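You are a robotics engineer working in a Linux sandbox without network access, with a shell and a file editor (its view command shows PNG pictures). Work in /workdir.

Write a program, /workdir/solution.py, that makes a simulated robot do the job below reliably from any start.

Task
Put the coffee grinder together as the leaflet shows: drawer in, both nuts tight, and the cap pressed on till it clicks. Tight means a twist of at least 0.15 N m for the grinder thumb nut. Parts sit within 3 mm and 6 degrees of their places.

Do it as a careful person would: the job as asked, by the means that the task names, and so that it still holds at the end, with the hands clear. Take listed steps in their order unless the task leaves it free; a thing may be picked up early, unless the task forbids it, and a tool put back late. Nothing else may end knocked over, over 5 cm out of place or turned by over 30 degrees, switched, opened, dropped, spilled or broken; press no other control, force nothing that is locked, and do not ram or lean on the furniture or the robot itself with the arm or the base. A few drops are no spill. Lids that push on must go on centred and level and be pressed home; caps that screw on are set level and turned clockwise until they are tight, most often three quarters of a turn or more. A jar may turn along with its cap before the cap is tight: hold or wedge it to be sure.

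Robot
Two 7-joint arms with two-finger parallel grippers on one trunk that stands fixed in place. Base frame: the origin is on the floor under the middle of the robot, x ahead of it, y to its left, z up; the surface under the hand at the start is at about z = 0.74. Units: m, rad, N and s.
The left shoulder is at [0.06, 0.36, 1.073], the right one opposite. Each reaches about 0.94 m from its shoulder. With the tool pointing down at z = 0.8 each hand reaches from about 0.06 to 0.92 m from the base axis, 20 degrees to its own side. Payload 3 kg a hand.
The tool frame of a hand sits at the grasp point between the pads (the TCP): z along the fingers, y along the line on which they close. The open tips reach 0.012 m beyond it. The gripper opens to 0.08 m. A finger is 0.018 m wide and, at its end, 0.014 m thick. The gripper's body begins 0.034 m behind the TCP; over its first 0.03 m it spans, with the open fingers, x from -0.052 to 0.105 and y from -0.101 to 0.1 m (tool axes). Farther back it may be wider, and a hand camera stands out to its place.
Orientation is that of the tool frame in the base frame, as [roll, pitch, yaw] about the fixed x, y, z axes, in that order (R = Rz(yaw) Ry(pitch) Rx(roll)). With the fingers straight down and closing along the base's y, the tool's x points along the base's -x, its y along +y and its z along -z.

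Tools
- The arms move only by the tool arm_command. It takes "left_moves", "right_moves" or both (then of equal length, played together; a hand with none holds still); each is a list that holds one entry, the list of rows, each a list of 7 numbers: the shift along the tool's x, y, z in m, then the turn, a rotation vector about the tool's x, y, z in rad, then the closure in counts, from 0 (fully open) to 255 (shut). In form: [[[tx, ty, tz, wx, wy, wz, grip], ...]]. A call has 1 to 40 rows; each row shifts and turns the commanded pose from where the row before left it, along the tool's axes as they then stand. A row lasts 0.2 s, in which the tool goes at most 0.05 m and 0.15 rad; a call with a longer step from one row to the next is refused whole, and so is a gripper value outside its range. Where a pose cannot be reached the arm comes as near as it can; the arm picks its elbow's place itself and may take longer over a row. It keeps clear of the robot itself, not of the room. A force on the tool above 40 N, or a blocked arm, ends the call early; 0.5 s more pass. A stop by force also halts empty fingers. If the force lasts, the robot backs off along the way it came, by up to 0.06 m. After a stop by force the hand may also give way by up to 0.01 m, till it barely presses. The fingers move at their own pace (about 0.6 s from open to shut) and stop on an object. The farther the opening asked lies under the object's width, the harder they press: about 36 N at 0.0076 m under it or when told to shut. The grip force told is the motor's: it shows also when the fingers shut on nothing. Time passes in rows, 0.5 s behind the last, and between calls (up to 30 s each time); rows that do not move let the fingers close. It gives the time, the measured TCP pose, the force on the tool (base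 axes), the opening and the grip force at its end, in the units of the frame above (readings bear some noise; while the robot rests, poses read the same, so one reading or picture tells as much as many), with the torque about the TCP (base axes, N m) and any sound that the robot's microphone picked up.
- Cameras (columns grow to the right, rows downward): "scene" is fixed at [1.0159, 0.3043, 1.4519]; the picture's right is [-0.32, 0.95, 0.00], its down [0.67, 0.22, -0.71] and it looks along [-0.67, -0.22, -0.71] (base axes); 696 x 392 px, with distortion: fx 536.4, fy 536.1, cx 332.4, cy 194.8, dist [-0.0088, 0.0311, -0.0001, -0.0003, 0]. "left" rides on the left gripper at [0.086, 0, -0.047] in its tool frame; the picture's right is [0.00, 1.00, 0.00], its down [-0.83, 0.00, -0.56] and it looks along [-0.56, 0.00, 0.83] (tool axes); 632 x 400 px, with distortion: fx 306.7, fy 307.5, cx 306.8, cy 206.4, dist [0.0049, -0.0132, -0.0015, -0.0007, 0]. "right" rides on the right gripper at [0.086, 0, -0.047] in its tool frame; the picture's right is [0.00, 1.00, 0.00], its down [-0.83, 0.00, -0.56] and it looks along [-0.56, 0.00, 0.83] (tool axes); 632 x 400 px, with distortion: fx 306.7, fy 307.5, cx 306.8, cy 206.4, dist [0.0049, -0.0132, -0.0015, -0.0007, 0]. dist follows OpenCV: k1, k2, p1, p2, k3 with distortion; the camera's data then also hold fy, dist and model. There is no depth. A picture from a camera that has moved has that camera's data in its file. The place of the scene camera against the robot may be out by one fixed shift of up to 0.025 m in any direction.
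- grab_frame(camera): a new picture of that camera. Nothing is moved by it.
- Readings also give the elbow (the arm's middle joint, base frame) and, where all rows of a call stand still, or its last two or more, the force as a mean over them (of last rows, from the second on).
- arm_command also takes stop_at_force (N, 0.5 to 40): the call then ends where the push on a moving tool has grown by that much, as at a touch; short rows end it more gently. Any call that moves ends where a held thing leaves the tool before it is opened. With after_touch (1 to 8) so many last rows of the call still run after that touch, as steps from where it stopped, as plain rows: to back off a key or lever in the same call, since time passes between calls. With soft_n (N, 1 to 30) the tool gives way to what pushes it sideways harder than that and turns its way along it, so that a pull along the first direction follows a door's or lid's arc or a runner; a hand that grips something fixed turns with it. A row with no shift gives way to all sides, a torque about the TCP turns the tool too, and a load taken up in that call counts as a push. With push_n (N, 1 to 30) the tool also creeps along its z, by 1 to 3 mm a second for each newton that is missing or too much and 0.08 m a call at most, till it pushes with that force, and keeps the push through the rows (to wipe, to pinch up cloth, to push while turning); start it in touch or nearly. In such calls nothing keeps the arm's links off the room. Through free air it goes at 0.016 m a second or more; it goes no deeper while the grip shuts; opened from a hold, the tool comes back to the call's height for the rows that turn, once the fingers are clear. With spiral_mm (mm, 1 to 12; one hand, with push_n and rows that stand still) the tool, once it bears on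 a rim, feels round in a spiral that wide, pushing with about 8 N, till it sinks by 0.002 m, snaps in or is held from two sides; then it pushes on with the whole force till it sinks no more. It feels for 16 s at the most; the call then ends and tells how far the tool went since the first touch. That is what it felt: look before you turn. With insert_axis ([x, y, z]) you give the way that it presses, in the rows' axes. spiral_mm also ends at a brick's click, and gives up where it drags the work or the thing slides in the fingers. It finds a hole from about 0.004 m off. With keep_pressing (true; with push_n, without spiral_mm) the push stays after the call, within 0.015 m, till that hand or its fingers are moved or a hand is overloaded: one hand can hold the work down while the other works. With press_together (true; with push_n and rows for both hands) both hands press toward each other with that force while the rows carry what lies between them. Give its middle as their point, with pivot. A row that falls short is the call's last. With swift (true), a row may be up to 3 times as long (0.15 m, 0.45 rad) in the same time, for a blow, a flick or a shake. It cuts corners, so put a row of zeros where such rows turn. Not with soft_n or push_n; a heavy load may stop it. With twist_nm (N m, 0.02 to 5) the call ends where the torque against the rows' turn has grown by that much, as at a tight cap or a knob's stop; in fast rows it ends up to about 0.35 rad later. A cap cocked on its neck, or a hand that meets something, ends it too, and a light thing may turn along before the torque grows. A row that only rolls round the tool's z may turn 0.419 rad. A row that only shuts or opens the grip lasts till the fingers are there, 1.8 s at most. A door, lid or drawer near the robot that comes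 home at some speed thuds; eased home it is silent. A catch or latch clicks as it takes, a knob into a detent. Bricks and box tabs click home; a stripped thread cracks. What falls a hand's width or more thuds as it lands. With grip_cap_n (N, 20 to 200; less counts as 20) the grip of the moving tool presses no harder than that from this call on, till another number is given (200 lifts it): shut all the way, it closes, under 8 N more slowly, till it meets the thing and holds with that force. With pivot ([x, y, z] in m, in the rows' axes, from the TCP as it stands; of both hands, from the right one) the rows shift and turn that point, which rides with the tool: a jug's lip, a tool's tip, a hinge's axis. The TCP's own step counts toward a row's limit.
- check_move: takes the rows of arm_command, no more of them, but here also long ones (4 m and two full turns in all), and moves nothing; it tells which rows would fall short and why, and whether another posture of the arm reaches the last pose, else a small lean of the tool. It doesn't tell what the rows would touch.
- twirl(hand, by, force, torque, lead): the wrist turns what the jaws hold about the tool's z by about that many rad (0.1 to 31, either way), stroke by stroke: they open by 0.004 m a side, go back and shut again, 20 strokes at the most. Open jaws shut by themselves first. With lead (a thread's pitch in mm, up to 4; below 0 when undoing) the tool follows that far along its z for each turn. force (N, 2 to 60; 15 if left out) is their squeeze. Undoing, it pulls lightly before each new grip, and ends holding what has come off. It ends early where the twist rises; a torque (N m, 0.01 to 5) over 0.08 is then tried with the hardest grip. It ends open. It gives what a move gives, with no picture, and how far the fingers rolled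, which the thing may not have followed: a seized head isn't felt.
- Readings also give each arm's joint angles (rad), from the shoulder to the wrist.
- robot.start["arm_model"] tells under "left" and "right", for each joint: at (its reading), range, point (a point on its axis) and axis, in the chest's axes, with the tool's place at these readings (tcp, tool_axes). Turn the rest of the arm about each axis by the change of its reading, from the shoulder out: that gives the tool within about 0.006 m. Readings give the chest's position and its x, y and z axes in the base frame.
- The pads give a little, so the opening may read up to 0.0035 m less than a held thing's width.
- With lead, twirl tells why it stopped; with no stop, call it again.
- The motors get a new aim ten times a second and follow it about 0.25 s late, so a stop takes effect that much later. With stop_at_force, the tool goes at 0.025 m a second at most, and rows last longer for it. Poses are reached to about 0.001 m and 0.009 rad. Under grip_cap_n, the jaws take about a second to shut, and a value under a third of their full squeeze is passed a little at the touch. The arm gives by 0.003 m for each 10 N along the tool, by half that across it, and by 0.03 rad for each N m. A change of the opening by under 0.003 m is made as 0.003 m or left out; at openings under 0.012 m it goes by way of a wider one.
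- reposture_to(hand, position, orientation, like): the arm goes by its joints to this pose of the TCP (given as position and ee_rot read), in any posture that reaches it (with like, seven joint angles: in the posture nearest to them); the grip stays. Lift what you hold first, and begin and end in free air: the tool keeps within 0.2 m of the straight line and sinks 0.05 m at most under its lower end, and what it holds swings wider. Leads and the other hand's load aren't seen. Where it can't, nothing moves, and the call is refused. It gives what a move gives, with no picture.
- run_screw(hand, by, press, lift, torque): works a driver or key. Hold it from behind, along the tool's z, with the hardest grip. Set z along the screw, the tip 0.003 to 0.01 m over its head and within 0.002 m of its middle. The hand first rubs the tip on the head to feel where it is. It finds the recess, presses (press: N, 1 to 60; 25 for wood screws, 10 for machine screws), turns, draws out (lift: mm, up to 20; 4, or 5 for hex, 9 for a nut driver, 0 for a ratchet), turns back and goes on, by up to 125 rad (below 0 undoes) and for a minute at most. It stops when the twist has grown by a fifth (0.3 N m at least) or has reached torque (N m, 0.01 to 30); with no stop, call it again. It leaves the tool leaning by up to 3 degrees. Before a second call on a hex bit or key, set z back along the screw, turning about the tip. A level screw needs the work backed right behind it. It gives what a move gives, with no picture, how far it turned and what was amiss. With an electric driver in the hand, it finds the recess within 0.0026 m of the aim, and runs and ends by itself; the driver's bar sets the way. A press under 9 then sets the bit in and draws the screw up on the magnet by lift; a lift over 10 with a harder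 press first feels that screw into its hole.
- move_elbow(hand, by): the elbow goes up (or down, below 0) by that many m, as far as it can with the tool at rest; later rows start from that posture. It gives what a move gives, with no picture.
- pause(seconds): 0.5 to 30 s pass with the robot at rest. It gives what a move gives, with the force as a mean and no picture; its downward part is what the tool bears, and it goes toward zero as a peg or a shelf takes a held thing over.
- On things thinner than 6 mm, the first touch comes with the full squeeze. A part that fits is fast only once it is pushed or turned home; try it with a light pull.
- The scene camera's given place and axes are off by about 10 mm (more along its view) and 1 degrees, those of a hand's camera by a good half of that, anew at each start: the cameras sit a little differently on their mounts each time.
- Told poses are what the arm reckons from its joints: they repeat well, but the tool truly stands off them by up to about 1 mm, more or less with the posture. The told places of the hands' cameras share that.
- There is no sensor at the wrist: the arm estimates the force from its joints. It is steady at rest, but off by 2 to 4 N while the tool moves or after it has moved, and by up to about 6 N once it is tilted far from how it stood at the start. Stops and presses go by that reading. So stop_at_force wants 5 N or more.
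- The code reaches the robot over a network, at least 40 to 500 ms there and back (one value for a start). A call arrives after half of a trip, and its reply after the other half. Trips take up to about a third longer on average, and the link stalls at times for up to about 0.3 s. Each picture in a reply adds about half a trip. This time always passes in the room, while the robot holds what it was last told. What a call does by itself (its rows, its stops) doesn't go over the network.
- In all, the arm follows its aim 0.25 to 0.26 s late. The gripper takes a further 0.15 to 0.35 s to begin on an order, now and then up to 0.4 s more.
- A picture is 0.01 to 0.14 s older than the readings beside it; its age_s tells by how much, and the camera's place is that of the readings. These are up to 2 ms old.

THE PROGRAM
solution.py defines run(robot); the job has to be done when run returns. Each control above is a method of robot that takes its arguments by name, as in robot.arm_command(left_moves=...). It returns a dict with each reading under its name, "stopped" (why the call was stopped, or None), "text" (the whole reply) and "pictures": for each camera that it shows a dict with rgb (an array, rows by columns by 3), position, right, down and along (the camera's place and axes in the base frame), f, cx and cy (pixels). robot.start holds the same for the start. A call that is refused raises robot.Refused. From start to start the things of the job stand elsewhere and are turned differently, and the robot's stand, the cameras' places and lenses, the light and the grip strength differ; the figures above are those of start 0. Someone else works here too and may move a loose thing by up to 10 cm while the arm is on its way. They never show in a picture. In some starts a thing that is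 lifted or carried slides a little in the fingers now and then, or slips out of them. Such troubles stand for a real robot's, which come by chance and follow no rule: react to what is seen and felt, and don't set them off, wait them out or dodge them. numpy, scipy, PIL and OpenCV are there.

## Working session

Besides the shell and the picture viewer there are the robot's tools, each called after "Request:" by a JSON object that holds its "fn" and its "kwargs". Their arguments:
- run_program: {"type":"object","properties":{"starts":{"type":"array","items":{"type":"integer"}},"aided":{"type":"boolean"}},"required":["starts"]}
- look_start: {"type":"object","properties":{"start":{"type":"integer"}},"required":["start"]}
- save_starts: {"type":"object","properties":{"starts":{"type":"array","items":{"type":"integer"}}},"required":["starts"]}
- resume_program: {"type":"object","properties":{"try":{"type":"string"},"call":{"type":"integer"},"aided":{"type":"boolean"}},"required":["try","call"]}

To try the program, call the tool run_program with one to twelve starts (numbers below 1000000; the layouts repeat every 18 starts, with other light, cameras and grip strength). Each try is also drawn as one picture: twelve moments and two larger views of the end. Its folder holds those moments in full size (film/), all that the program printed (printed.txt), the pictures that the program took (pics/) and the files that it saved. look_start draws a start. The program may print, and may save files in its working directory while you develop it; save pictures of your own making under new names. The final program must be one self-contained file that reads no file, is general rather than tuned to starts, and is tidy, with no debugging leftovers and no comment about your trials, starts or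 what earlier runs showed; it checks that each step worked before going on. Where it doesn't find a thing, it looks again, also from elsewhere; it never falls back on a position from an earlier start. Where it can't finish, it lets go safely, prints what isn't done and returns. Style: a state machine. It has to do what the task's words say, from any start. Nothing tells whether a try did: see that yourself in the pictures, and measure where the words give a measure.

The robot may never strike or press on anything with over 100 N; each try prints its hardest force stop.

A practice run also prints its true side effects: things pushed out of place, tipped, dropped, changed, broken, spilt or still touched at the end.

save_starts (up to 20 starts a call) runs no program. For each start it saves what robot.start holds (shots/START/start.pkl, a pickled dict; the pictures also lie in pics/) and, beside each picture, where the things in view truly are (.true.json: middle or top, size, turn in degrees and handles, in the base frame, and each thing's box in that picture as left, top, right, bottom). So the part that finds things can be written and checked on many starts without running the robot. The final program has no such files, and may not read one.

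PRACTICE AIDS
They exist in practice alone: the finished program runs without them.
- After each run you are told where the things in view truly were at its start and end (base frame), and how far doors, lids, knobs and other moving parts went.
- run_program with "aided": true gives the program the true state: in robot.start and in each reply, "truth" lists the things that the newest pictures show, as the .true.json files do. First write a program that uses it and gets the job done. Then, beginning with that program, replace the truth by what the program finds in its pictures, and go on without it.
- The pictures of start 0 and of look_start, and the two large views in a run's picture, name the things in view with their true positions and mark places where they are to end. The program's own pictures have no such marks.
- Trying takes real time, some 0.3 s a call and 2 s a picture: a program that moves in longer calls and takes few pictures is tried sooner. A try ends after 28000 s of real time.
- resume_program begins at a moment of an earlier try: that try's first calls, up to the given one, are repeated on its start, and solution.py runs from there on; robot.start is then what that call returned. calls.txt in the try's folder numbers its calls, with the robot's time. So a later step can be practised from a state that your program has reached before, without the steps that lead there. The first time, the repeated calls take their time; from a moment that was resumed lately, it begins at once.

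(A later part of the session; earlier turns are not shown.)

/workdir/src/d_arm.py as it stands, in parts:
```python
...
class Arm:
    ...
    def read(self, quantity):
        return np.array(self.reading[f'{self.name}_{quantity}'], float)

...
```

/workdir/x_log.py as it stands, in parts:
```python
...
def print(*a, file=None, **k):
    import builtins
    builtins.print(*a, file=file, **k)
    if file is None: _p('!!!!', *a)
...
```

```bash
cd /workdir; cat > t_ln.py <<'P'
import pickle,glob,re,numpy as np,os
for r in sorted(glob.glob('runs/0[23]*')):
    if not os.path.exists(r+'/log.txt') or not os.path.exists(r+'/calls.pkl'): continue
    L=open(r+'/log.txt').read().splitlines(); S=[(int(m.group(1)),m.group(2),m.group(3)) for m in (re.match(r'(\d+) == (\w+) (\S*)',l) for l in L) if m]
    C=None
    for (c,s,n),(c2,s2,_) in zip(S,S[1:]):
        if s=='insert' and n=='bridge' and os.path.exists(f'{r}/snaps/{c:03d}_insert.pkl'):
            d=pickle.load(open(f'{r}/snaps/{c:03d}_insert.pkl','rb')); g=d['plan']['grasp']; h='left' if d['arm']==0 else 'right'
            C=C or pickle.load(open(r+'/calls.pkl','rb')); seq=[]
            for x in C[c-3:c2]:
                if not x or h+'_finger_gap' not in x[2]: continue
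                T=x[2].get('truth') or []; T=T['things'] if isinstance(T,dict) else T; t=[b['tilt'] for b in T if b['name']=='green bridge']
                e='%.1f/%s'%(x[2][h+'_finger_gap']*1e3,t[0] if t else '-')
                if not seq or seq[-1]!=e: seq.append(e)
            print(r[5:],'lean %3.0f tilt %2.0f x %3.0f z %.1f drop %2.0f'%(np.degrees(np.arcsin(g[2,1])),np.degrees(np.arcsin(g[2,0])),g[0,3]*1e3,g[2,3]*1e3,d['plan']['drop']*1e3),s2,' '.join(seq))
P
python3 t_ln.py; sed -n 330,560p src/f_plan.py
```

```text
022_start54 lean  -7 tilt 18 x  21 z 14.1 drop  8 check 19.4/3 26.2/0
022_start55 lean  13 tilt 18 x  21 z 13.9 drop  8 check 19.9/3 19.3/8 19.2/8 19.3/9 26.2/0
022_start75 lean  -7 tilt 18 x  21 z 14.1 drop  8 check 19.4/2 19.4/3 26.5/0
025_start7 lean   7 tilt 18 x  21 z 14.1 drop  8 check 19.1/5 19.1/6 19.1/5 26.2/0
025_start8 lean -19 tilt 17 x  21 z 13.6 drop  8 check 20.4/0 26.4/0
026_start56 lean  13 tilt 18 x  21 z 13.9 drop  8 recover 20.2/0 19.2/10 19.2/11
026_start56 lean  13 tilt 18 x  21 z 13.9 drop  8 recover 19.2/6 19.2/12 19.2/11
026_start56 lean  13 tilt 18 x  21 z 13.9 drop  8 recover 19.2/5 19.2/12
026_start56 lean  13 tilt 18 x  21 z 13.9 drop  8 check 19.8/2 19.4/6 19.4/7 19.4/8 26.2/0
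026_start58 lean   7 tilt 18 x  21 z 14.1 drop  8 check 19.4/2 26.5/0
026_start62 lean -19 tilt 17 x  21 z 13.6 drop  8 check 20.3/0 20.3/1 26.2/0
026_start64 lean   0 tilt 18 x  21 z 14.2 drop 11 check 19.1/0 19.1/1 19.1/0 26.1/0
026_start70 lean -19 tilt 17 x  21 z 13.6 drop  8 check 20.3/0 26.2/0
027_start77 lean -19 tilt 17 x  21 z 13.6 drop  8 check 20.1/0 20.1/1 20.1/0 20.1/1 26.4/0
027_start81 lean  19 tilt 17 x  21 z 13.6 drop  8 check 20.3/0 20.3/1 26.2/0
027_start83 lean   0 tilt 18 x  21 z 14.2 drop  8 check 19.2/0 19.2/4 19.2/1 26.2/0
027_start84 lean   0 tilt 18 x   2 z 14.2 drop  8 check 19.9/0 19.5/1 19.5/0 26.5/0
027_start86 lean   0 tilt 18 x   2 z 14.2 drop  8 check 19.5/0 19.3/0 19.3/1 19.3/0 26.2/0
028_start11 lean   0 tilt 18 x  21 z 14.2 drop  8 check 19.5/0 19.5/1 26.5/0
028_start14 lean   0 tilt -0 x  -0 z 13.5 drop  8 recover 19.8/0 29.6/11 0.0/0
028_start16 lean -19 tilt 17 x  21 z 13.6 drop  8 recover 20.2/0 30.2/0 0.0/0
028_start24 lean  19 tilt 17 x  21 z 13.6 drop  8 check 20.4/0 20.4/1 26.4/0
028_start9 lean -19 tilt 17 x  21 z 13.6 drop  8 check 20.4/0 26.4/0
030_start16 lean   0 tilt 18 x  21 z 14.2 drop  8 check 19.2/0 19.2/1 19.2/0 19.2/1 26.2/0
031_start109 lean -19 tilt -0 x -19 z 11.6 drop  8 check 20.3/0 26.4/0
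031_start111 lean  -7 tilt 18 x  21 z 14.1 drop  8 check 19.6/1 19.6/5 19.6/4 26.5/0
031_start114 lean -19 tilt 17 x  21 z 13.6 drop  8 check 20.2/0 20.2/1 26.0/0
031_start115 lean  -7 tilt 18 x  21 z 14.1 drop  8 check 19.8/0 19.8/1 19.5/1 19.5/2 26.5/0
031_start116 lean -19 tilt 17 x  21 z 13.6 drop  8 check 20.0/0 20.0/1 26.2/0
031_start117 lean -19 tilt -0 x -19 z 11.6 drop  8 check 20.3/0 20.3/1 20.3/0 20.3/1 26.1/0
033_start108 lean  -7 tilt 18 x  21 z 14.1 drop  8 check 19.4/1 19.2/2 19.4/2 26.4/0
033_start110 lean  19 tilt 17 x  21 z 13.6 drop  8 recover 20.0/3 20.0/4 20.0/5 19.2/12 19.2/13
033_start110 lean  19 tilt 17 x  21 z 13.6 drop  8 check 19.2/7 19.2/14 19.2/10 19.2/6 26.3/0
033_start112 lean   7 tilt 18 x  21 z 14.1 drop  8 check 19.4/2 19.3/2 19.3/3 19.3/2 26.3/0
033_start113 lean  -7 tilt -0 x  -0 z 13.4 drop  8 check 20.0/0 26.0/0
033_start118 lean   0 tilt 18 x  21 z 14.2 drop 11 check 19.5/0 26.5/0
033_start120 lean   0 tilt 18 x   2 z 14.2 drop  8 check 19.6/0 26.8/0
    goal, or None."""
    ways = table_handlings(then.name, now, scene.ground, arms)
    firsts = [(way, way.picks().min(3)) for way in ways]
    firsts = [(way, picks) for way, picks in firsts if np.isfinite(picks.min())]
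    if not firsts or np.isinf(puts.min()):
        return None
    others = [body for things in (now, later) for name, body in things.items() if name != then.name]
    if not scene.fitted:
        lane = later['case'].pose @ STEPS[0].pose @ pose_of((0, -DRAWER_OUT, 0))
        others.append(Body(SHAPES['drawer'], lane))
    found = []
    places = free_places(then.body.shape, room_on_table(scene, others), arms)
    for poses in itertools.islice(places, 40):
        costs = (then.picks(poses).min(3) + puts.min((1, 3))[:, None]).min((0, 2))
        poses, costs = poses[np.isfinite(costs)], costs[np.isfinite(costs)]
        if len(poses):
            moves = [(picks + way.costs(poses, way.put_turns, 14).min(3)).min((0, 2))
                     for way, picks in firsts]
            costs += MOVE_COST + np.min(moves, 0)
            if np.isfinite(costs.min()):
                found.append((costs.min(), poses[costs.argmin()]))
        if len(found) == 4:
            break
    return min(found, key=lambda item: item[0], default=None)


def plan_onward(way, puts, goal, scene, arms):
    """The first move that brings a part on toward one of these puts: there at once, to a better
    place first, or that of a neighbour out of its way. Returns the plan and its goal."""
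    things, ground = scene.things, scene.ground
    plan = way.plan(puts)
    if plan:
        return plan, goal
    name, aside = way.name, plan_aside(way, puts, things, things, scene, arms)
    berth = Body(Shape([tube(None, 90, 1, 2)], 0), way.body.pose)
    for step in () if aside else STEPS[len(scene.fitted):]:
        rest = {other: body for other, body in things.items() if other != step.name}
        if (step.name in things and way.name in rest
                and norm(things[step.name].middle - way.body.middle) < 0.13
                and any(np.isfinite(handling.picks().min())
                        for handling in table_handlings(way.name, rest, ground, arms))):
            name, later = step.name, {**things, 'berth': berth}
            aside = plan_aside(*seating(step, things, ground, arms), things, later, scene, arms)
            if aside:
                break
    if not aside:
        return None, None
    return plan_table_move(name, things, ground, aside[1], arms), aside[1]


def plan_righting(name, scene, arms):
    """The next move that brings a fallen part back toward upright, and its goal on the table."""
    way = table_handlings(name, scene.things, scene.ground, arms)[0]
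    circle = Shape([hole(way.body.shape.radius / MM, 0)], 0)
    places = free_places(circle, room_on_table(scene, scene.bodies(name)), arms)
    choices = [(way.rightings(goal), goal) for goal, in itertools.islice(places, 8)]
    if not choices:
        return None, None
    picks = way.picks().min(3)
    puts, goal = min(choices, key=lambda choice: (
        (picks + choice[0].min(3)).min(), np.isinf(choice[0].min(3)).sum()))
    return plan_onward(way, puts, goal, scene, arms)


def plan_next(scene, arms):
    """The move that is due, and its goal if that is on the table: a fallen part is set upright,
    else the part of the next step is brought on toward its seat."""
    if scene.fallen:
        return plan_righting(scene.fallen[0], scene, arms)
    way, puts = seating(STEPS[len(scene.fitted)], scene.things, scene.ground, arms)
    return plan_onward(way, puts, None, scene, arms)


def shoves(scene, arms):
    """Ways to push the case over the bare table with open fingers, the shortest first: the arm,
    the tool's pose at the case's wall, and the shift."""
    case, loose = scene.case, scene.bodies('case', *scene.fitted)
    room, low = room_on_table(scene, loose), scene.ground.plus(loose)
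    cloud = assembly(len(scene.fitted)).cloud
    foot = place(case.pose, cloud[cloud[:, 2] < 0.04][::5])
    pushes = np.array([tool_pose((-0.071, aside, height), *np.radians(angles))
                       for aside in (0, 0.012, -0.012) for height in (0.033, 0.045)
                       for angles in ((180, 35), (180, 50), (0, -25), (0, -35))])
    for length, quarter in itertools.product((0.04, 0.07, 0.1, 0.13), range(4)):
        face = level(case.position, yaw_of(case.pose) + quarter * np.pi / 2)
        way, tools = face[:3, 0], face @ pushes
        swept = foot + np.multiply.outer(spread(0, length + 0.01, 0.01), way)[:, None]
        ahead = swept[case_gaps(place(inverse(case.pose), swept), lane=False) > 4 * MM]
        if room[Relief.cells(ahead)].min() < MM:
            continue
        stages = np.array([shifted(tools, share * way) for share in spread(0, length, 0.02)])
        costs = (stance_costs(shifted(tools, -SHOVE_ROOM * way), (SHOVE_GAP,), arms, scene.relief())
                 + stance_costs(tools, (SHOVE_GAP,), arms, low, scene.relief())
                 + stance_costs(stages, (SHOVE_GAP,), arms, low).max(1))
        which, push = np.unravel_index(costs.argmin(), costs.shape)
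        if np.isfinite(costs.min()):
            yield arms[which], tools[push], length * way


def plan_shove(scene, arms):
    """The first push on the case after which the next move can be made and the seats that are
    still empty can be reached; or None."""
    for arm, tool, shift in shoves(scene, arms):
        later = copy.copy(scene)
        later.things = {name: copy.copy(body) for name, body in scene.things.items()}
        later.move('case', shifted(scene.case.pose, shift))
        things, puts = dict(later.things), []
        for step in STEPS[len(scene.fitted):]:
            things[step.name] = Body(SHAPES[kind_of(step.name)], later.case.pose @ step.pose)
            puts.append(seating(step, things, scene.ground, arms)[1].min())
        if np.isfinite(sum(puts)) and plan_next(later, arms)[0] is not None:
            return arm, tool, shift
    return None


def plan_unpropping(name, scene, arms):
    """A plan to stand a leaning thing on the bare table, and its goal there."""
    places = free_places(scene.things[name].shape, room_on_table(scene, scene.bodies()), arms)
    for poses in itertools.islice(places, 6):
        for goal in poses:
            plan = plan_table_move(name, scene.things, scene.ground, goal, arms)
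            if plan:
                return plan, goal
    return None, None


def case_gaps(points, lane):
    """How far points, given in the case's frame, lie from the case or from the drawer's lane."""
    x, y = abs(points[..., 0]), points[..., 1]
    gaps = np.maximum(x - 0.064, abs(y) - 0.064)
    return np.minimum(gaps, np.maximum(x - 0.033, abs(y + 0.118) - 0.057)) if lane else gaps


def case_places(scene, arms):
    """Poses for the case, the most promising first, each with the parts that are in its way."""
    case, others = scene.case, {name: b for name, b in scene.things.items() if name != 'case'}
    room = room_on_table(scene, [])
    spots = Relief.points()[::8, ::8][room[::8, ::8] > 0.07]
    spots = np.vstack([case.position * [1, 1, 0] + TABLE * UP, spots])
    far = np.sort([norm(spots[:, :2] - arm.shoulder[:2]) for arm in arms], 0)
    reachable = (far[0] > 0.33) & (far[0] < 0.72)
    spots, far = spots[reachable], far[1, reachable]
    outline = SHAPES['case'].solids[2].surface(8 * MM)
    places = []
    for turn in np.radians(np.arange(-180, 180, 15)):
        turned = level((0, 0, 0), yaw_of(case.pose) + turn)
        costs = 2 * norm(spots - case.position) + 8 * np.maximum(far - 0.70, 0) + 0.1 * abs(turn)
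        costs[room[Relief.cells(spots[:, None] + place(turned, outline))].min(1) < 7 * MM] = np.inf
        lanes = spots[:, None] + place(turned @ STEPS[0].pose, LANE)
        costs[scene.ground.under(lanes, 6 * MM).max(1) > TABLE + 6 * MM] = np.inf
        crowds = {}
        for name, body in others.items():
            points = (body.cloud[::1 + len(body.cloud) // 60] - spots[:, None]) @ turned[:3, :3]
            gaps = case_gaps(points, lane=name != 'drawer').min(1)
            crowds[name] = gaps < 9 * MM
            costs += 10 * np.clip(0.045 - case_gaps(points, lane=False).min(1), 0, 0.036)
            costs[crowds[name]] += np.inf if name in ('block', 'spindle', 'rest', 'bridge') else 1.2
        for i in np.flatnonzero(np.isfinite(costs)):
            crowd = [name for name in crowds if crowds[name][i]]
            places.append((costs[i], shifted(turned, spots[i]), crowd))
    chosen = []
    for _, pose, crowd in sorted(places, key=lambda item: item[0]):
        changes = (inverse(other) @ pose for other in chosen)
        if all(norm(change[:3, 3]) > 0.05 or abs(yaw_of(change)) > 0.6 for change in changes):
            chosen.append(pose)
            yield pose, crowd


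def rehearse(scene, case_pose, crowd, arms, limit):
    """The cost of the whole job with the case at this pose (inf from the limit on), and the moves
    on the table that come first, each a name and a goal."""
    now, total, moves = dict(scene.things), 0, []
    later = {name: body for name, body in now.items() if name not in crowd}
    if case_pose is not scene.case.pose:
        later['case'] = Body(SHAPES['case'], case_pose)
        plan = plan_table_move('case', now, scene.ground, case_pose, arms)
        total, moves = MOVE_COST + plan.cost if plan else np.inf, [('case', case_pose)]
    for step in STEPS:
        if step.name not in now:
            continue
        if total + MOVE_COST * len(set(crowd) - set(later)) >= limit:
            return np.inf, []
        body = now[step.name]
        later[step.name] = body
        way, puts = seating(step, later, scene.ground, arms)
        way.others = way.others.plus(Body(assembly(STEPS.index(step)), pose)
                                     for pose in poses_beside(case_pose, CASE_DRIFT))
        plan = None if step.name in crowd else way.plan(puts)
        first = None if plan or not moves else plan_aside(way, puts, now, later, scene, arms)
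        if plan:
            total += plan.cost
        elif first:
            total += first[0]
            moves.insert(-1, (step.name, first[1]))
            now[step.name] = Body(body.shape, first[1])
        elif step.name in crowd:
            total = np.inf
        else:
            hopeless = np.inf if step.name == 'drawer' else 50
            total += (plan_aside(way, puts, later, later, scene, arms) or [hopeless])[0]
        note('foresee', step.name, plan, total)
        later[step.name] = Body(body.shape, case_pose @ step.pose)
    return total, moves


def plan_workplace(scene, arms):
    """The moves that make room for the job: parts out of the way, then the case to a good place."""
    best, moves = np.inf, []
    places = itertools.chain([(scene.case.pose, [])], case_places(scene, arms))
    for count, (pose, crowd) in enumerate(itertools.islice(places, 60)):
        cost, agenda = rehearse(scene, pose, crowd, arms, best)
        note('place', pose, crowd, cost, [name for name, _ in agenda])
        if cost < best:
            best, moves = cost, agenda
        if best < 22 + 0.6 * count:
            break
    return moves
```

```bash
cd /workdir; python3 - <<'P'
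import glob,re,collections,os
D=collections.defaultdict(list)
for r in sorted(glob.glob('runs/02[5-9]*')+glob.glob('runs/03*')):
    if not os.path.exists(r+'/log.txt'): continue
    st=None;first=None
    for l in open(r+'/log.txt'):
        m=re.match(r'(\d+) == (\w+) (\S*)',l)
        if m: st=m.group(2,3); first=True
        m=re.match(r'(\d+)   fit (ring|spindle|crank) (\d\.\d\d)',l)
        if m and st[0]=='insert':
            D[st[1],m.group(2),first].append((float(m.group(3)),r[5:],m.group(1))); first=False
for k,v in D.items(): v.sort(); print(k,len(v),'median',v[len(v)//2][0],v[:4])
P
grep -hE '!!!!' runs/02[2-9]*/log.txt runs/03*/log.txt | sed -E 's/^[0-9]+ !!!! //; s/stopped in row.*left the tool.*/left the tool/' | grep -vE 'set right|left the tool' | sort | uniq -c | sort -rn | head -40; ./lg 033_start118 0 120 | grep -B12 -A14 'something is in the way' | cut -c1-160
```

```text
('spindle', 'ring', True) 37 median 0.85 [(0.71, '031_start109', '119'), (0.74, '027_start86', '180'), (0.77, '033_start110', '103'), (0.78, '026_start62', '101')]
('spindle', 'ring', False) 37 median 0.69 [(0.53, '031_start117', '116'), (0.54, '028_start16', '124'), (0.55, '026_start62', '103'), (0.57, '026_start56', '106')]
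('hopper', 'ring', True) 35 median 0.92 [(0.68, '028_start11', '179'), (0.76, '026_start63', '119'), (0.76, '027_start81', '188'), (0.76, '028_start24', '154')]
('hopper', 'ring', False) 34 median 0.59 [(0.36, '028_start14', '134'), (0.36, '031_start114', '153'), (0.38, '028_start16', '142'), (0.44, '026_start6', '154')]
('bridge', 'spindle', True) 36 median 0.28 [(0.0, '025_start7', '177'), (0.0, '026_start56', '217'), (0.0, '026_start58', '118'), (0.0, '026_start59', '138')]
('spacer', 'spindle', True) 25 median 0.82 [(0.0, '033_start118', '336'), (0.39, '033_start110', '306'), (0.7, '027_start86', '363'), (0.72, '031_start111', '367')]
('crank', 'spindle', True) 28 median 0.83 [(0.0, '027_start84', '311'), (0.15, '033_start110', '324'), (0.62, '027_start86', '381'), (0.68, '028_start11', '439')]
('cap', 'crank', True) 25 median 0.72 [(0.41, '026_start56', '410'), (0.42, '029_start24', '453'), (0.43, '031_start117', '379'), (0.45, '026_start62', '529')]
('cap', 'crank', False) 25 median 0.74 [(0.32, '026_start56', '412'), (0.45, '026_start70', '324'), (0.49, '026_start62', '531'), (0.51, '029_start24', '455')]
     37 bridge: no way was found to make the next move
     13 nut 2: the move was stopped: the arm fell short
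     13 cap: the cap is not seen on the spindle
     12 spindle: no way was found to make the next move
     12 spacer: no way was found to make the next move
     12 cap: no way was found to make the next move
     10 ring: no way was found to take it to its seat
      9 cap: it is not home yet
      8 ring: it was not found
      7 drawer: the case was not found
      6 nut 2: the nut lies otherwise than it did
      6 nut 2: no way was found to take it to its seat
      6 drawer: the case is not where it was
      5 drawer: the move was stopped: the arm fell short
      3 nut 2: the nut is not where it was
      3 drawer: the drawer lies otherwise than it did
      3 crank: the crank sticks above its seat
      3 bridge: the bridge met something above its seat
      3 Not done: nut 2, spacer, crank, cap
      3 Not done: bridge, nut 1, nut 2, spacer, crank, cap
      2 spindle: the spindle does not go on to its guide
      2 spindle: test drop
      2 spacer: test drop
      2 ring: the ring has moved
      2 ring: test drop
      2 nut 1: the move was stopped: the arm fell short
      2 nut 1: no way was found to make the next move
      2 hopper: test drop
      2 drawer: the drawer met something before the case
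      2 drawer: the drawer is not where it was
      2 cap: the cap lies otherwise than it did
      2 bridge: test drop
      2 Not done: ring, spindle, hopper, bridge, nut 1, nut 2, spacer, crank, cap
      1 spindle: the spindle sticks above its seat
      1 spacer: the spacer is not where it was
      1 ring: the ring is not where it was
      1 nut 2: the nut has moved
      1 nut 2: test drop
      1 nut 1: the case is not where it was
      1 hopper: the move was stopped: stopped in row 1 (right hand): the arm was blocked (forearm on something outside); the commanded pose is now the measured one
29 == choose t 58.0 real 537
29 == pick nut 2 t 58.0 real 599
29 plan left tilt 30 tip 0 drop 0 cost 0.5 [362. -100 740 0 0 0.]
31 fit nut 2 0.80 [641.8 -29.5 740 0 0 -30.4] | [1.2 0.5 -0.] tilt 0
31 shift [-1.2 -0.6 -0.]
33 feel short -2.0 [1. -0.5 1.8] gap 37.2 z 17.1
34 fit nut 2 0.80 [641.9 -29.5 740 0 0 -32.5] | [1.1 0.5 0.] tilt 0
34 miss [0 0 -0.9]
37 == set_down nut 2 t 98.7 real 673
39 held nut 2 0.56 [0.1 0.3 -0.1 0 0.1 -0.] | [1.4 1. -0.3] tilt 0
40 text: stopped in row 5 (left hand): the held thing left the tool; the commanded pose is now the measured one
40 feel short 8.2 STOP [2.2 1. 1.] gap 0.0 z 29.7
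40 !!!! drawer: something is in the way of the nut
40 == recover nut 2 t 103.4 real 687
42 feel short 0.7 [1.9 -0.5 2.1] gap 37.0 z 79.2
42 == survey nut 2 t 107.3 real 696
58 elbow -0.04 [-0.5 -0.5 -0.2 2.3 -0.1 1.4 -0.] [2.2 -0.9 1.2] 139.2
61 elbow 0.057 [0 -0.5 0.3 2.6 0.2 1.4 0.2] [-0.2 0.1 0.1] 144.4
66 elbow -0.063 [0.2 0.4 0.6 1.6 -0.4 1.4 -0.6] [0.5 -0.6 0.3] 153.8
68 == choose nut 2 t 157.0 real 851
68 == pick case t 157.0 real 854
68 plan right tilt -0 tip 0 drop 0 cost 0.1 [650 -4. 740 0 0 -177.2]
69 elbow -0.056 [0.1 0.4 0.4 1.6 -0.4 1.1 -1.9] [0.1 0.3 -0.8] 188.2
71 fit case 0.78 [767.3 -32. 740.7 0 0 107.9] | [-0.4 0.6 -1.2] tilt 0 dyaw 0.1
71 shift [0.4 0 0.7]
73 feel short 0.8 [0.1 0.2 2.] gap 54.0 z 75.2
74 fit case 0.77 [767.4 -32.1 740.6 0 0 107.9] | [-0.5 0.7 -1.1] tilt 0 dyaw 0.1
```

```bash
cd /workdir && ls && wc -l src/*.py && cat build.py
```

```text
ba.py
build.py
delta0.npy
dev.py
dv.py
explore_lib.py
fin.py
lay.py
lg
m_case.py
m_parts.py
meas.py
mkdrop.py
mont.py
pfit.py
pics
runs
shots
solution.py
src
src_bak1
src_bak2
src_bak3
src_bak4
src_bak5
src_bak6
src_bak7
src_bak8
src_bak9
start0
sub.py
t_116.py
t_16.py
t_6.py
t_6b.py
t_6c.py
t_6d.py
t_6e.py
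t_78.py
t_78b.py
t_81.py
t_9.py
t_a.py
t_b.py
t_ba.py
t_br.py
t_cap.py
t_col.py
t_cs.py
t_d.py
t_det.py
t_dr.py
t_el.py
t_f.py
t_fall.py
t_flip.py
t_fs.py
t_h.py
t_k.py
t_ln.py
t_mk.py
t_n.py
t_nm.py
t_nut.py
t_plan.py
t_prof.py
t_pu.py
t_q.py
t_r.py
t_scene.py
t_sh.py
t_sl.py
t_sp.py
t_st.py
t_tr.py
t_ts.py
t_v.py
t_v2.py
t_v3.py
t_work.py
t_x.py
tab.py
v
x_cm.py
x_drop.py
x_exp.py
x_log.py
x_track.py
x_tw.py
   398 src/a_shapes.py
   161 src/b_views.py
   288 src/c_sight.py
   220 src/d_arm.py
   291 src/e_scene.py
   546 src/f_plan.py
   792 src/g_job.py
  2696 total
import glob,sys,base64,re,os
src=''.join(open(f).read() for f in sorted(glob.glob('/workdir/src/[a-z]_*.py')))
args=sys.argv[1:]
if not args:
    src=re.sub(r'^ *note\(.*\)\n','',src,flags=re.M)
for f in args:
    if f.endswith('.pkl'): src+='\nimport base64\nRESUME=base64.b64decode(%r)\nRESUME_AT=%d\n'%(base64.b64encode(open(f,'rb').read()),int(os.path.basename(f)[:3]))
    else: src+='\n\n'+open(f).read()
compile(src,'solution.py','exec'); open('/workdir/solution.py','w').write(src); print(len(src.splitlines()),'lines')
```

```bash
cd /workdir && sed -n 1,420p src/g_job.py
```

```text
# ---------------------------------------------------------------------------------------------
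# The job
# ---------------------------------------------------------------------------------------------

# Survey pictures: the camera's x and y (m), the tool's heading and tilt (degrees).
SURVEY = {
    'right': ((0.30, -0.24, 0, 20), (0.45, 0.05, -50, 15), (0.55, -0.05, 90, 15),
              (0.76, -0.12, 150, 10)),
    'left': ((0.42, 0.2, -90, 15), (0.42, -0.12, -90, 20), (0.66, 0.14, -90, 15),
             (0.70, 0.0, -150, 10), (0.59, 0.02, 0, 10), (0.36, -0.15, 10, 15),
             (0.33, 0.08, 0, 20)),
}
SURVEY_HEIGHT = TABLE + 0.31
IN_HAND = leeway((0.6, 0.4, 0.15), (0.1, 0.5, 0.1))
# Ways in which a part may have slid in the fingers: down (mm), and round between them (degrees).
SLIDES = ((2.5, 0), (5, 0), (8, 0), (11, 0), (14, 0), (17, 0), (20, 0),
          (0, 6), (0, -6), (0, 12), (0, -12), (3, 8), (3, -8))
# Some can also turn about another of their own axes there (degrees).
SWIVELS = {'crank': (0, 0, 5), 'bridge': (4, 0, 0)}
ON_SEAT = leeway((0.4, 0.4, 2), (1, 1.5, 3))
IN_SLOT = leeway((0.4, 3, 0.3), (0.2, 0.2, 0.5))
ON_SPINDLE = leeway((3, 3, 0.2), (0.5, 0.5, 3))
AS_GUIDE = leeway((1, 1, 0.15), (0.6, 0.6, 2))
TOUCH = 6               # N
SHOVE = 20              # N
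CAP_PRESS = 34          # N
TIGHT = 0.15            # N m
PITCH = 1 * MM
THREAD = 5.95 * MM      # a nut runs down this far before it begins to bear
TWIST_STEP = 0.18       # rad
TWISTS = 8              # the wrist's torque is noisy, and is taken as a mean over so many steps
CORNER = 0.15 * MM      # the jaws part by more than this as they slip over a corner of the knurl
NUDGE = 3 * MM          # the cap is pushed this far past the axis, through the spindle's play
PATIENCE = 12           # mishaps borne in one step
NOT_HOME = 'it is not home yet'


def fit_in_hand(part, view, scenery, swivel):
    """Fits a held part to the view, trying the ways in which it may have slid if it matches ill."""
    pads, start = view.tool @ pose_of((0, 0, PAD_MIDDLE * MM)), part.pose
    refine([part], [view], scenery, IN_HAND, (1.5, 1, 0.7), pads)
    fits = [(merit(part, [view], scenery), part.pose)]
    doubt = leeway((0.6, 0.4, 1), (0.1, 2, 0.1) + 0.6 * swivel)
    slides = itertools.product(((0, 0), *SLIDES), (0, 1, -1) if swivel.any() else (0,))
    for (sunk, swung), side in slides if fits[0][0] < 0.85 else ():
        swing = pads @ pose_of(turn=(0, np.radians(swung), 0)) @ inverse(pads)
        part.pose = raised(swing @ start @ pose_of(turn=np.radians(side * swivel)), -sunk * MM)
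        refine([part], [view], scenery, doubt, (2.5, 1.5, 1, 0.7), pads)
        turned = norm(turn_of(inverse(start) @ part.pose))
        fits.append((merit(part, [view], scenery) - 0.06 - 0.7 * turned, part.pose))
    _, part.pose = best_of(fits)


class Worker:
    """What the states of the job share: the work in hand, and ways of moving and looking."""

    def __init__(self, robot):
        self.arms = [Arm(robot, 'left'), Arm(robot, 'right')]
        self.arm = None         # the arm at work; the other one is parked
        self.scene = None
        self.plan = None
        self.hold = None        # the pose of the held part in the tool frame

    @property
    def done(self):
        return self.scene.fitted if self.scene else []

    @property
    def step(self):
        return STEPS[min(len(self.done), len(STEPS) - 1)]

    @property
    def kind(self):
        return kind_of(self.plan.name)

    @property
    def part(self):
        return self.scene.things[self.plan.name]

    # -- moving -------------------------------------------------------------------------------

    def unhindered(self, stopped):
        if stopped:
            raise Trouble(f'the move was stopped: {stopped}')

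    def go(self, poses):
        """A move that nothing should get in the way of."""
        self.unhindered(self.arm.follow(poses))

    def by_readiness(self):
        return sorted(self.arms, key=lambda arm: arm is not self.arm)

    def use(self, arm):
        """Parks the other arm and makes this one the arm at work."""
        if arm is not self.arm:
            if self.arm is not None:
                self.park()
            self.arm = arm

    def park(self):
        self.travel(tool_pose((0.35, self.arm.side * 0.62, 1.2), self.arm.side * 0.6))

    def travel(self, goal):
        """Takes the tool up, over everything on the way, and down to the goal."""
        arm = self.arm
        arm.raise_elbow()
        start = arm.aim
        ends = arm.porches(np.array([start, goal]))
        if not np.allclose(ends[1], goal):
            next(other for other in self.arms if other is not arm).square_shoulder()
        way = np.array([ends[0], *arm.swing(*ends)])
        floors = np.full(len(way), SURVEY_HEIGHT)
        if self.scene is not None:
            points, held = np.vstack([HAND_CLOUD, finger_cloud(FULL_GAP), finger_cloud(0.03)]), []
            if self.hold is not None:
                points = np.vstack([points, place(self.hold, self.part.shape.cloud)])
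                held = [self.plan.name]
            points = carried(way, points)
            lacking = self.scene.relief(*held).under(points, 12 * MM) + 0.02 - points[..., 2]
            floors = way[:, 2, 3] + lacking.max(1)
        way[:, 2, 3] = np.linspace(*np.maximum(ends[:, 2, 3], floors.max()), len(way))
        way = arm.within_reach(way, maximum_filter1d(floors, 3))
        step = 0.015 if self.hold is not None and self.kind == 'case' else 0.045
        stages = [start, way[0], *way, way[-1], goal]
        self.go([p for a, b in zip(stages, stages[1:]) for p in straight(a, b, step, 3.2 * step)])

    def feel(self, goal, step=4 * MM, force=TOUCH):
        """Moves to the goal till it touches something; returns how far short of it it ends."""
        arm = self.arm
        way = unit(goal[:3, 3] - arm.aim[:3, 3])
        offset = arm.aim[:3, 3] - arm.tool[:3, 3]
        arm.follow(straight(arm.aim, goal, step), stop_at_force=force)
        note('feel', (goal[:3, 3] - offset - arm.tool[:3, 3]) @ way, arm.reading['stopped'], arm)
        return (goal[:3, 3] - offset - arm.tool[:3, 3]) @ way

    def rise(self, height):
        return self.feel(raised(self.arm.aim, height), 5 * MM, 8)

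    def height(self):
        """How high the held part's foot is above the case's (mm)."""
        return ((self.arm.tool @ self.hold)[2, 3] - self.scene.case.position[2]) / MM

    def enter(self, goal, mouth, guide):
        """Takes the held part down to the goal, past the mouth of its guide. If it stands on the
        rim, it is pushed a little harder, and then feels for the hole in a spiral."""
        arm, scene = self.arm, self.scene
        for force in (TOUCH, 1.5 * TOUCH):
            self.feel(goal, 1.5 * MM, force)
            note('entered', self.height())
            if self.height() < mouth - 2.5:
                return
        down = [float(value) for value in -arm.aim[2, :3]]
        arm.follow([arm.aim] * 2, push_n=7, spiral_mm=3, insert_axis=down)
        arm.aim = arm.tool
        note('grope', self.height())
        if self.height() > mouth - 2.5:
            raise Trouble(f'the {self.kind} does not go on to its guide')
        dragged = (arm.tool @ self.hold - self.seat(guide))[:3, 3] * [1, 1, 0]
        if norm(dragged) > 2 * MM and not scene.track('case', [arm.look()]):
            scene.move('case', shifted(scene.case.pose, dragged))
        self.take_aim()

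    def hover_over(self, name, grip, seat):
        """Brings a hand above the place where it straddles a part at this seat. Returns that place,
        like the seat in the case's frame, or None if there is no room."""
        pose = self.scene.case.pose @ seat
        cost, arm, grasp = plan_straddle(name, grip, pose, self.scene, self.by_readiness())
        if not np.isfinite(cost):
            return None
        self.use(arm)
        arm.ask_gap(FULL_GAP)
        self.travel(raised(pose @ grasp, HOVER))
        return seat @ grasp

    def holds_part(self):
        return -4.5 * MM < self.arm.gap - self.plan.grip.width * MM < 2 * MM

    def check_hold(self):
        if not self.holds_part():
            raise Trouble(f'the {self.kind} is not in the fingers')

    def let_go(self, room=8):
        self.arm.set_gap(self.plan.grip.opening(room))
        self.part.pose = self.arm.tool @ self.hold
        self.hold = None

    # -- looking ------------------------------------------------------------------------------

    def look_round(self, arm, attempt):
        """This arm's pictures of the table; each further attempt takes them from elsewhere."""
        self.use(arm)
        arm.ask_gap(FULL_GAP)
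        aside = place(level((0, 0, 0), 2.4 * attempt), np.array([0.025 * bool(attempt), 0, 0]))
        views = []
        for x, y, heading, tilt in SURVEY[arm.name]:
            pose = tool_pose((x, y, SURVEY_HEIGHT) + aside, *np.radians([heading, tilt]))
            self.travel(shifted(pose, -pose[:3, :3] @ CAMERA * [1, 1, 0]))
            views.append(arm.look())
        return views

    def facing(self, point, tool):
        """The tool pose, shifted on the level till the camera sees the point past the load."""
        slope = 0.5
        if self.hold is not None:
            x, _, z = (place(self.hold, self.part.shape.cloud) - CAMERA).T
            slope = np.clip((-x / z).min() / 2, 0.1, slope)
        ray, toward = tool[:3, :3] @ (-slope, 0, 1), point - place(tool, CAMERA)
        return shifted(tool, toward - ray * toward[2] / ray[2])

    def look_at(self, point, height):
        """Pictures of a point from this high above the table, from two sides."""
        headings = np.radians(np.arange(0, 360, 20))
        poses = np.array([self.facing(point, tool_pose((TABLE + height) * UP, heading, 0.25))
                          for heading in headings])
        relief = self.scene.relief(*([] if self.hold is None else [self.plan.name]))
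        costs = arm_costs(self.arm, poses, relief) + hand_costs(poses, (FULL_GAP,), relief, relief)
        views = []
        while len(views) < 2 and np.isfinite(costs.min()):
            self.travel(poses[costs.argmin()])
            views.append(self.arm.look())
            if self.hold is not None:
                views[-1].foreground.append(Body(self.part.shape, views[-1].tool @ self.hold))
            costs[abs(wrap(headings - headings[costs.argmin()])) < 1.5] = np.inf
        if not views:
            raise Trouble('there is no place to look from')
        return views

    def sight(self):
        """Takes a picture, and measures in it how the held part sits in the fingers."""
        self.check_hold()
        view, part, scenery = self.arm.look(), self.part, self.scene.bodies()
        part.pose = view.tool @ self.hold
        fit_in_hand(part, view, scenery, np.array(SWIVELS.get(self.kind, (0, 0, 0))))
        hold = inverse(view.tool) @ part.pose
        note('held', self.plan.name, part, [view], merit(part, [view], scenery), inverse(self.hold) @ hold)
        self.hold = hold
        return view

    def track_case(self, views):
        if not self.scene.track('case', views):
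            raise Trouble('the case is not where it was')

    def take_aim(self, guide='case'):
        """Measures the held part, the case and the guide in one picture."""
        scene, views = self.scene, [self.sight()]
        self.track_case(views)
        if guide != 'case':
            score, pose = scene.fit(guide, views, scene.things[guide].pose, AS_GUIDE, (2, 1.2, 0.7))
            if score > 0.5:
                scene.move(guide, pose)

    def seat(self, guide='case'):
        """Where the part of this step belongs, lined up with the top of its guide."""
        case = self.scene.case
        seat = level(place(case.pose, self.step.pose[:3, 3]), yaw_of(case.pose))
        if guide != 'case':
            body = self.scene.things[guide]
            seat[:2, 3] = place(body.pose, body.shape.solids[0].corners[:, 1].max() * UP)[:2]
        return seat

    def tool_for(self, pose):
        """The tool pose that brings the held part to this pose."""
        return pose @ self.plan.put_turn @ inverse(self.hold)

    def find_on_seat(self, views):
        """Fits this step's part at its seat or short of it; False if the views don't show it."""
        scene, step = self.scene, self.step
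        self.part.pose = scene.case.pose @ step.resting
        self.track_case(views)
        way, doubt, most = (UP, ON_SEAT, 18) if step.mouths else (np.array([0, -1, 0]), IN_SLOT, 60)
        fits = []
        for short in range(0, most, 3):
            pose = scene.case.pose @ shifted(step.resting, short * MM * way)
            score, pose = scene.fit(step.name, views, pose, doubt, (2.5, 1.5, 0.8))
            fits.append((score - 0.005 * min(short, 15), pose))
        score, self.part.pose = best_of(fits)
        return score > CONVINCING

    def seated(self):
        """Whether this step's part was last seen as near to its place as it has to be."""
        off = inverse(self.scene.case.pose @ self.step.resting) @ self.part.pose
        note('check', self.step.name, '', off)
        turn = np.degrees(turn_of(off))
        return (norm(off[:3, 3]) < 2.8 * MM and norm(turn[:2]) < 6
                and (abs(turn[2]) < 4 or not self.part.shape.period))


class Job(Worker):
    """The state machine. Each state is a method that returns the next state, or None at the end.

    survey -> choose, which leads on to one of
        pick -> slide_in -> push_drawer -> check -> choose          (the drawer)
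        pick -> insert -> check -> choose                           (parts that are laid on)
        pick -> insert -> run_down -> tighten -> check -> choose    (the nuts)
        pick -> insert -> press_cap -> check -> choose              (the cap)
        pick -> set_down -> choose, or shove_case -> survey         (to make room)
        centre_spindle -> point_crank -> finish                     (once all parts are fitted)
    A part that is not home goes from check to amend. Any other mishap leads to recover, and too
    many in one step to give_up.
    """

    def __init__(self, robot):
        super().__init__(robot)
        self.state = self.survey
        self.origin = None      # where the held part was taken from
        self.goal = None        # where it is to stand on the table, if it is not bound for its seat
        self.retries = 0        # how often it was offered to its seat in vain
        self.agenda = None      # moves on the table that come first; None till they are planned
        self.on_seat = False    # this step's part was let go at its seat
        self.fast = False       # and, if a nut or the cap, has come tight or clicked
        self.slack = 0.0        # how far a nut has yet to run down
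        self.idle_twists = []   # what the wrist reads there while nothing resists it
        self.mishaps = []       # of this step

    def run(self):
        while self.state is not None:
            note('state', self.state.__name__, self)
            try:
                self.state = self.state()
            except FAULTS as fault:
                note('fault', fault)
                self.state = self.setback(str(fault), self.recover)

    def setback(self, reason, remedy):
        """Tells of a mishap, and returns the state that deals with it as long as patience lasts."""
        print(f'{self.step.name}: {reason}')
        self.mishaps.append(reason)
        return remedy if len(self.mishaps) <= PATIENCE else self.give_up

    def survey(self):
        """Looks over the whole table with both hands' cameras."""
        if self.arm is None:
            for self.arm in self.arms[::-1]:
                self.go([raised(self.arm.aim, max(SURVEY_HEIGHT + 0.03 - self.arm.aim[2, 3], 0))])
        arms = self.arms[::-1] if self.scene is None else self.by_readiness()
        views = [view for arm in arms for view in self.look_round(arm, len(self.mishaps))]
        if self.scene is None:
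            self.scene = Scene(views)
        else:
            self.scene.take_stock(views)
        self.agenda = None
        return self.choose

    def choose(self):
        """Plans the next move: a fallen part set upright, one on the table that makes room, or
        this step's part to its seat."""
        scene, step, arms = self.scene, self.step, self.by_readiness()
        self.plan, self.goal, self.retries, self.on_seat, self.fast = None, None, 0, False, False
        for name in ('case', step.name):
            if name not in scene.things:
                scene.strays.add(name)
                raise Trouble(f'the {name} was not found')
        if len(self.done) == len(STEPS):
            return self.centre_spindle
        in_order = not scene.fallen and not scene.case.leans
        if self.agenda is None and in_order:
            self.agenda = [] if self.done else plan_workplace(scene, arms)
        foreseen = bool(self.agenda) and in_order
        if foreseen:
            name, self.goal = self.agenda.pop(0)
            self.plan = plan_table_move(name, scene.things, scene.ground, self.goal, arms)
        elif scene.case.leans:
            self.plan, self.goal = plan_unpropping('case', scene, arms)
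            self.retries = 1
        else:
            self.plan, self.goal = plan_next(scene, arms)
            if self.plan is None:
                return self.setback('there is no room to take the part', self.shove_case)
        if self.plan is None:
            raise Trouble('no way was found to make the next move')
        if self.goal is None or foreseen:
            return self.pick
        return self.setback(f'the {self.kind} has to be set right on the table first', self.pick)

    def shove_case(self):
        """Pushes the case a little way off, to make room for the hand."""
        shove = plan_shove(self.scene, self.by_readiness())
        if shove is None:
            raise Trouble('no way was found to make room')
        arm, tool, shift = shove
        back = -SHOVE_ROOM * unit(shift)
        self.use(arm)
        arm.ask_gap(SHOVE_GAP)
        self.travel(raised(shifted(tool, back), HOVER))
        if self.feel(shifted(tool, back), 5 * MM) > 5 * MM:
            raise Trouble('the fingers met something beside the case')
        short = self.feel(shifted(tool, shift), 3 * MM, SHOVE)
        self.scene.move('case', shifted(self.scene.case.pose, shift - short * unit(shift)))
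        self.go([shifted(arm.aim, back), raised(shifted(arm.aim, back), HOVER)])
        return self.survey

    def pick(self):
        """Lines the open fingers up on the part by sight, grips it and lifts it."""
        plan, scene, arm = self.plan, self.scene, self.plan.arm
        self.use(arm)
        before, shape = self.part.pose, self.part.shape

        def standing():
            part = self.part
            if part.shape.period or part.leans:
                return part.settled @ plan.pick_turn
            return level(part.position, yaw_of(before)) @ plan.pick_turn

        arm.ask_gap(plan.grip.opening(14))
        self.travel(raised(standing() @ plan.grasp, HOVER))
        for _ in range(3):
            views, last = [arm.look()], self.part.position
            if not scene.find_near(plan.name, views, 0.03):
                raise Trouble(f'the {self.kind} is not where it was')
            note('shift', (self.part.position - last) * 1e3)
            change = inverse(before) @ self.part.pose
            if (self.part.shape is not shape or norm(change[:3, 3]) > 7 * MM
                    or shape.period and abs(yaw_of(change)) > 0.15):
                self.agenda = None
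                return self.setback(f'the {self.kind} lies otherwise than it did', self.choose)
            if norm(self.part.position - last) < 2 * MM:
                break
        grasp = standing() @ plan.grasp
```

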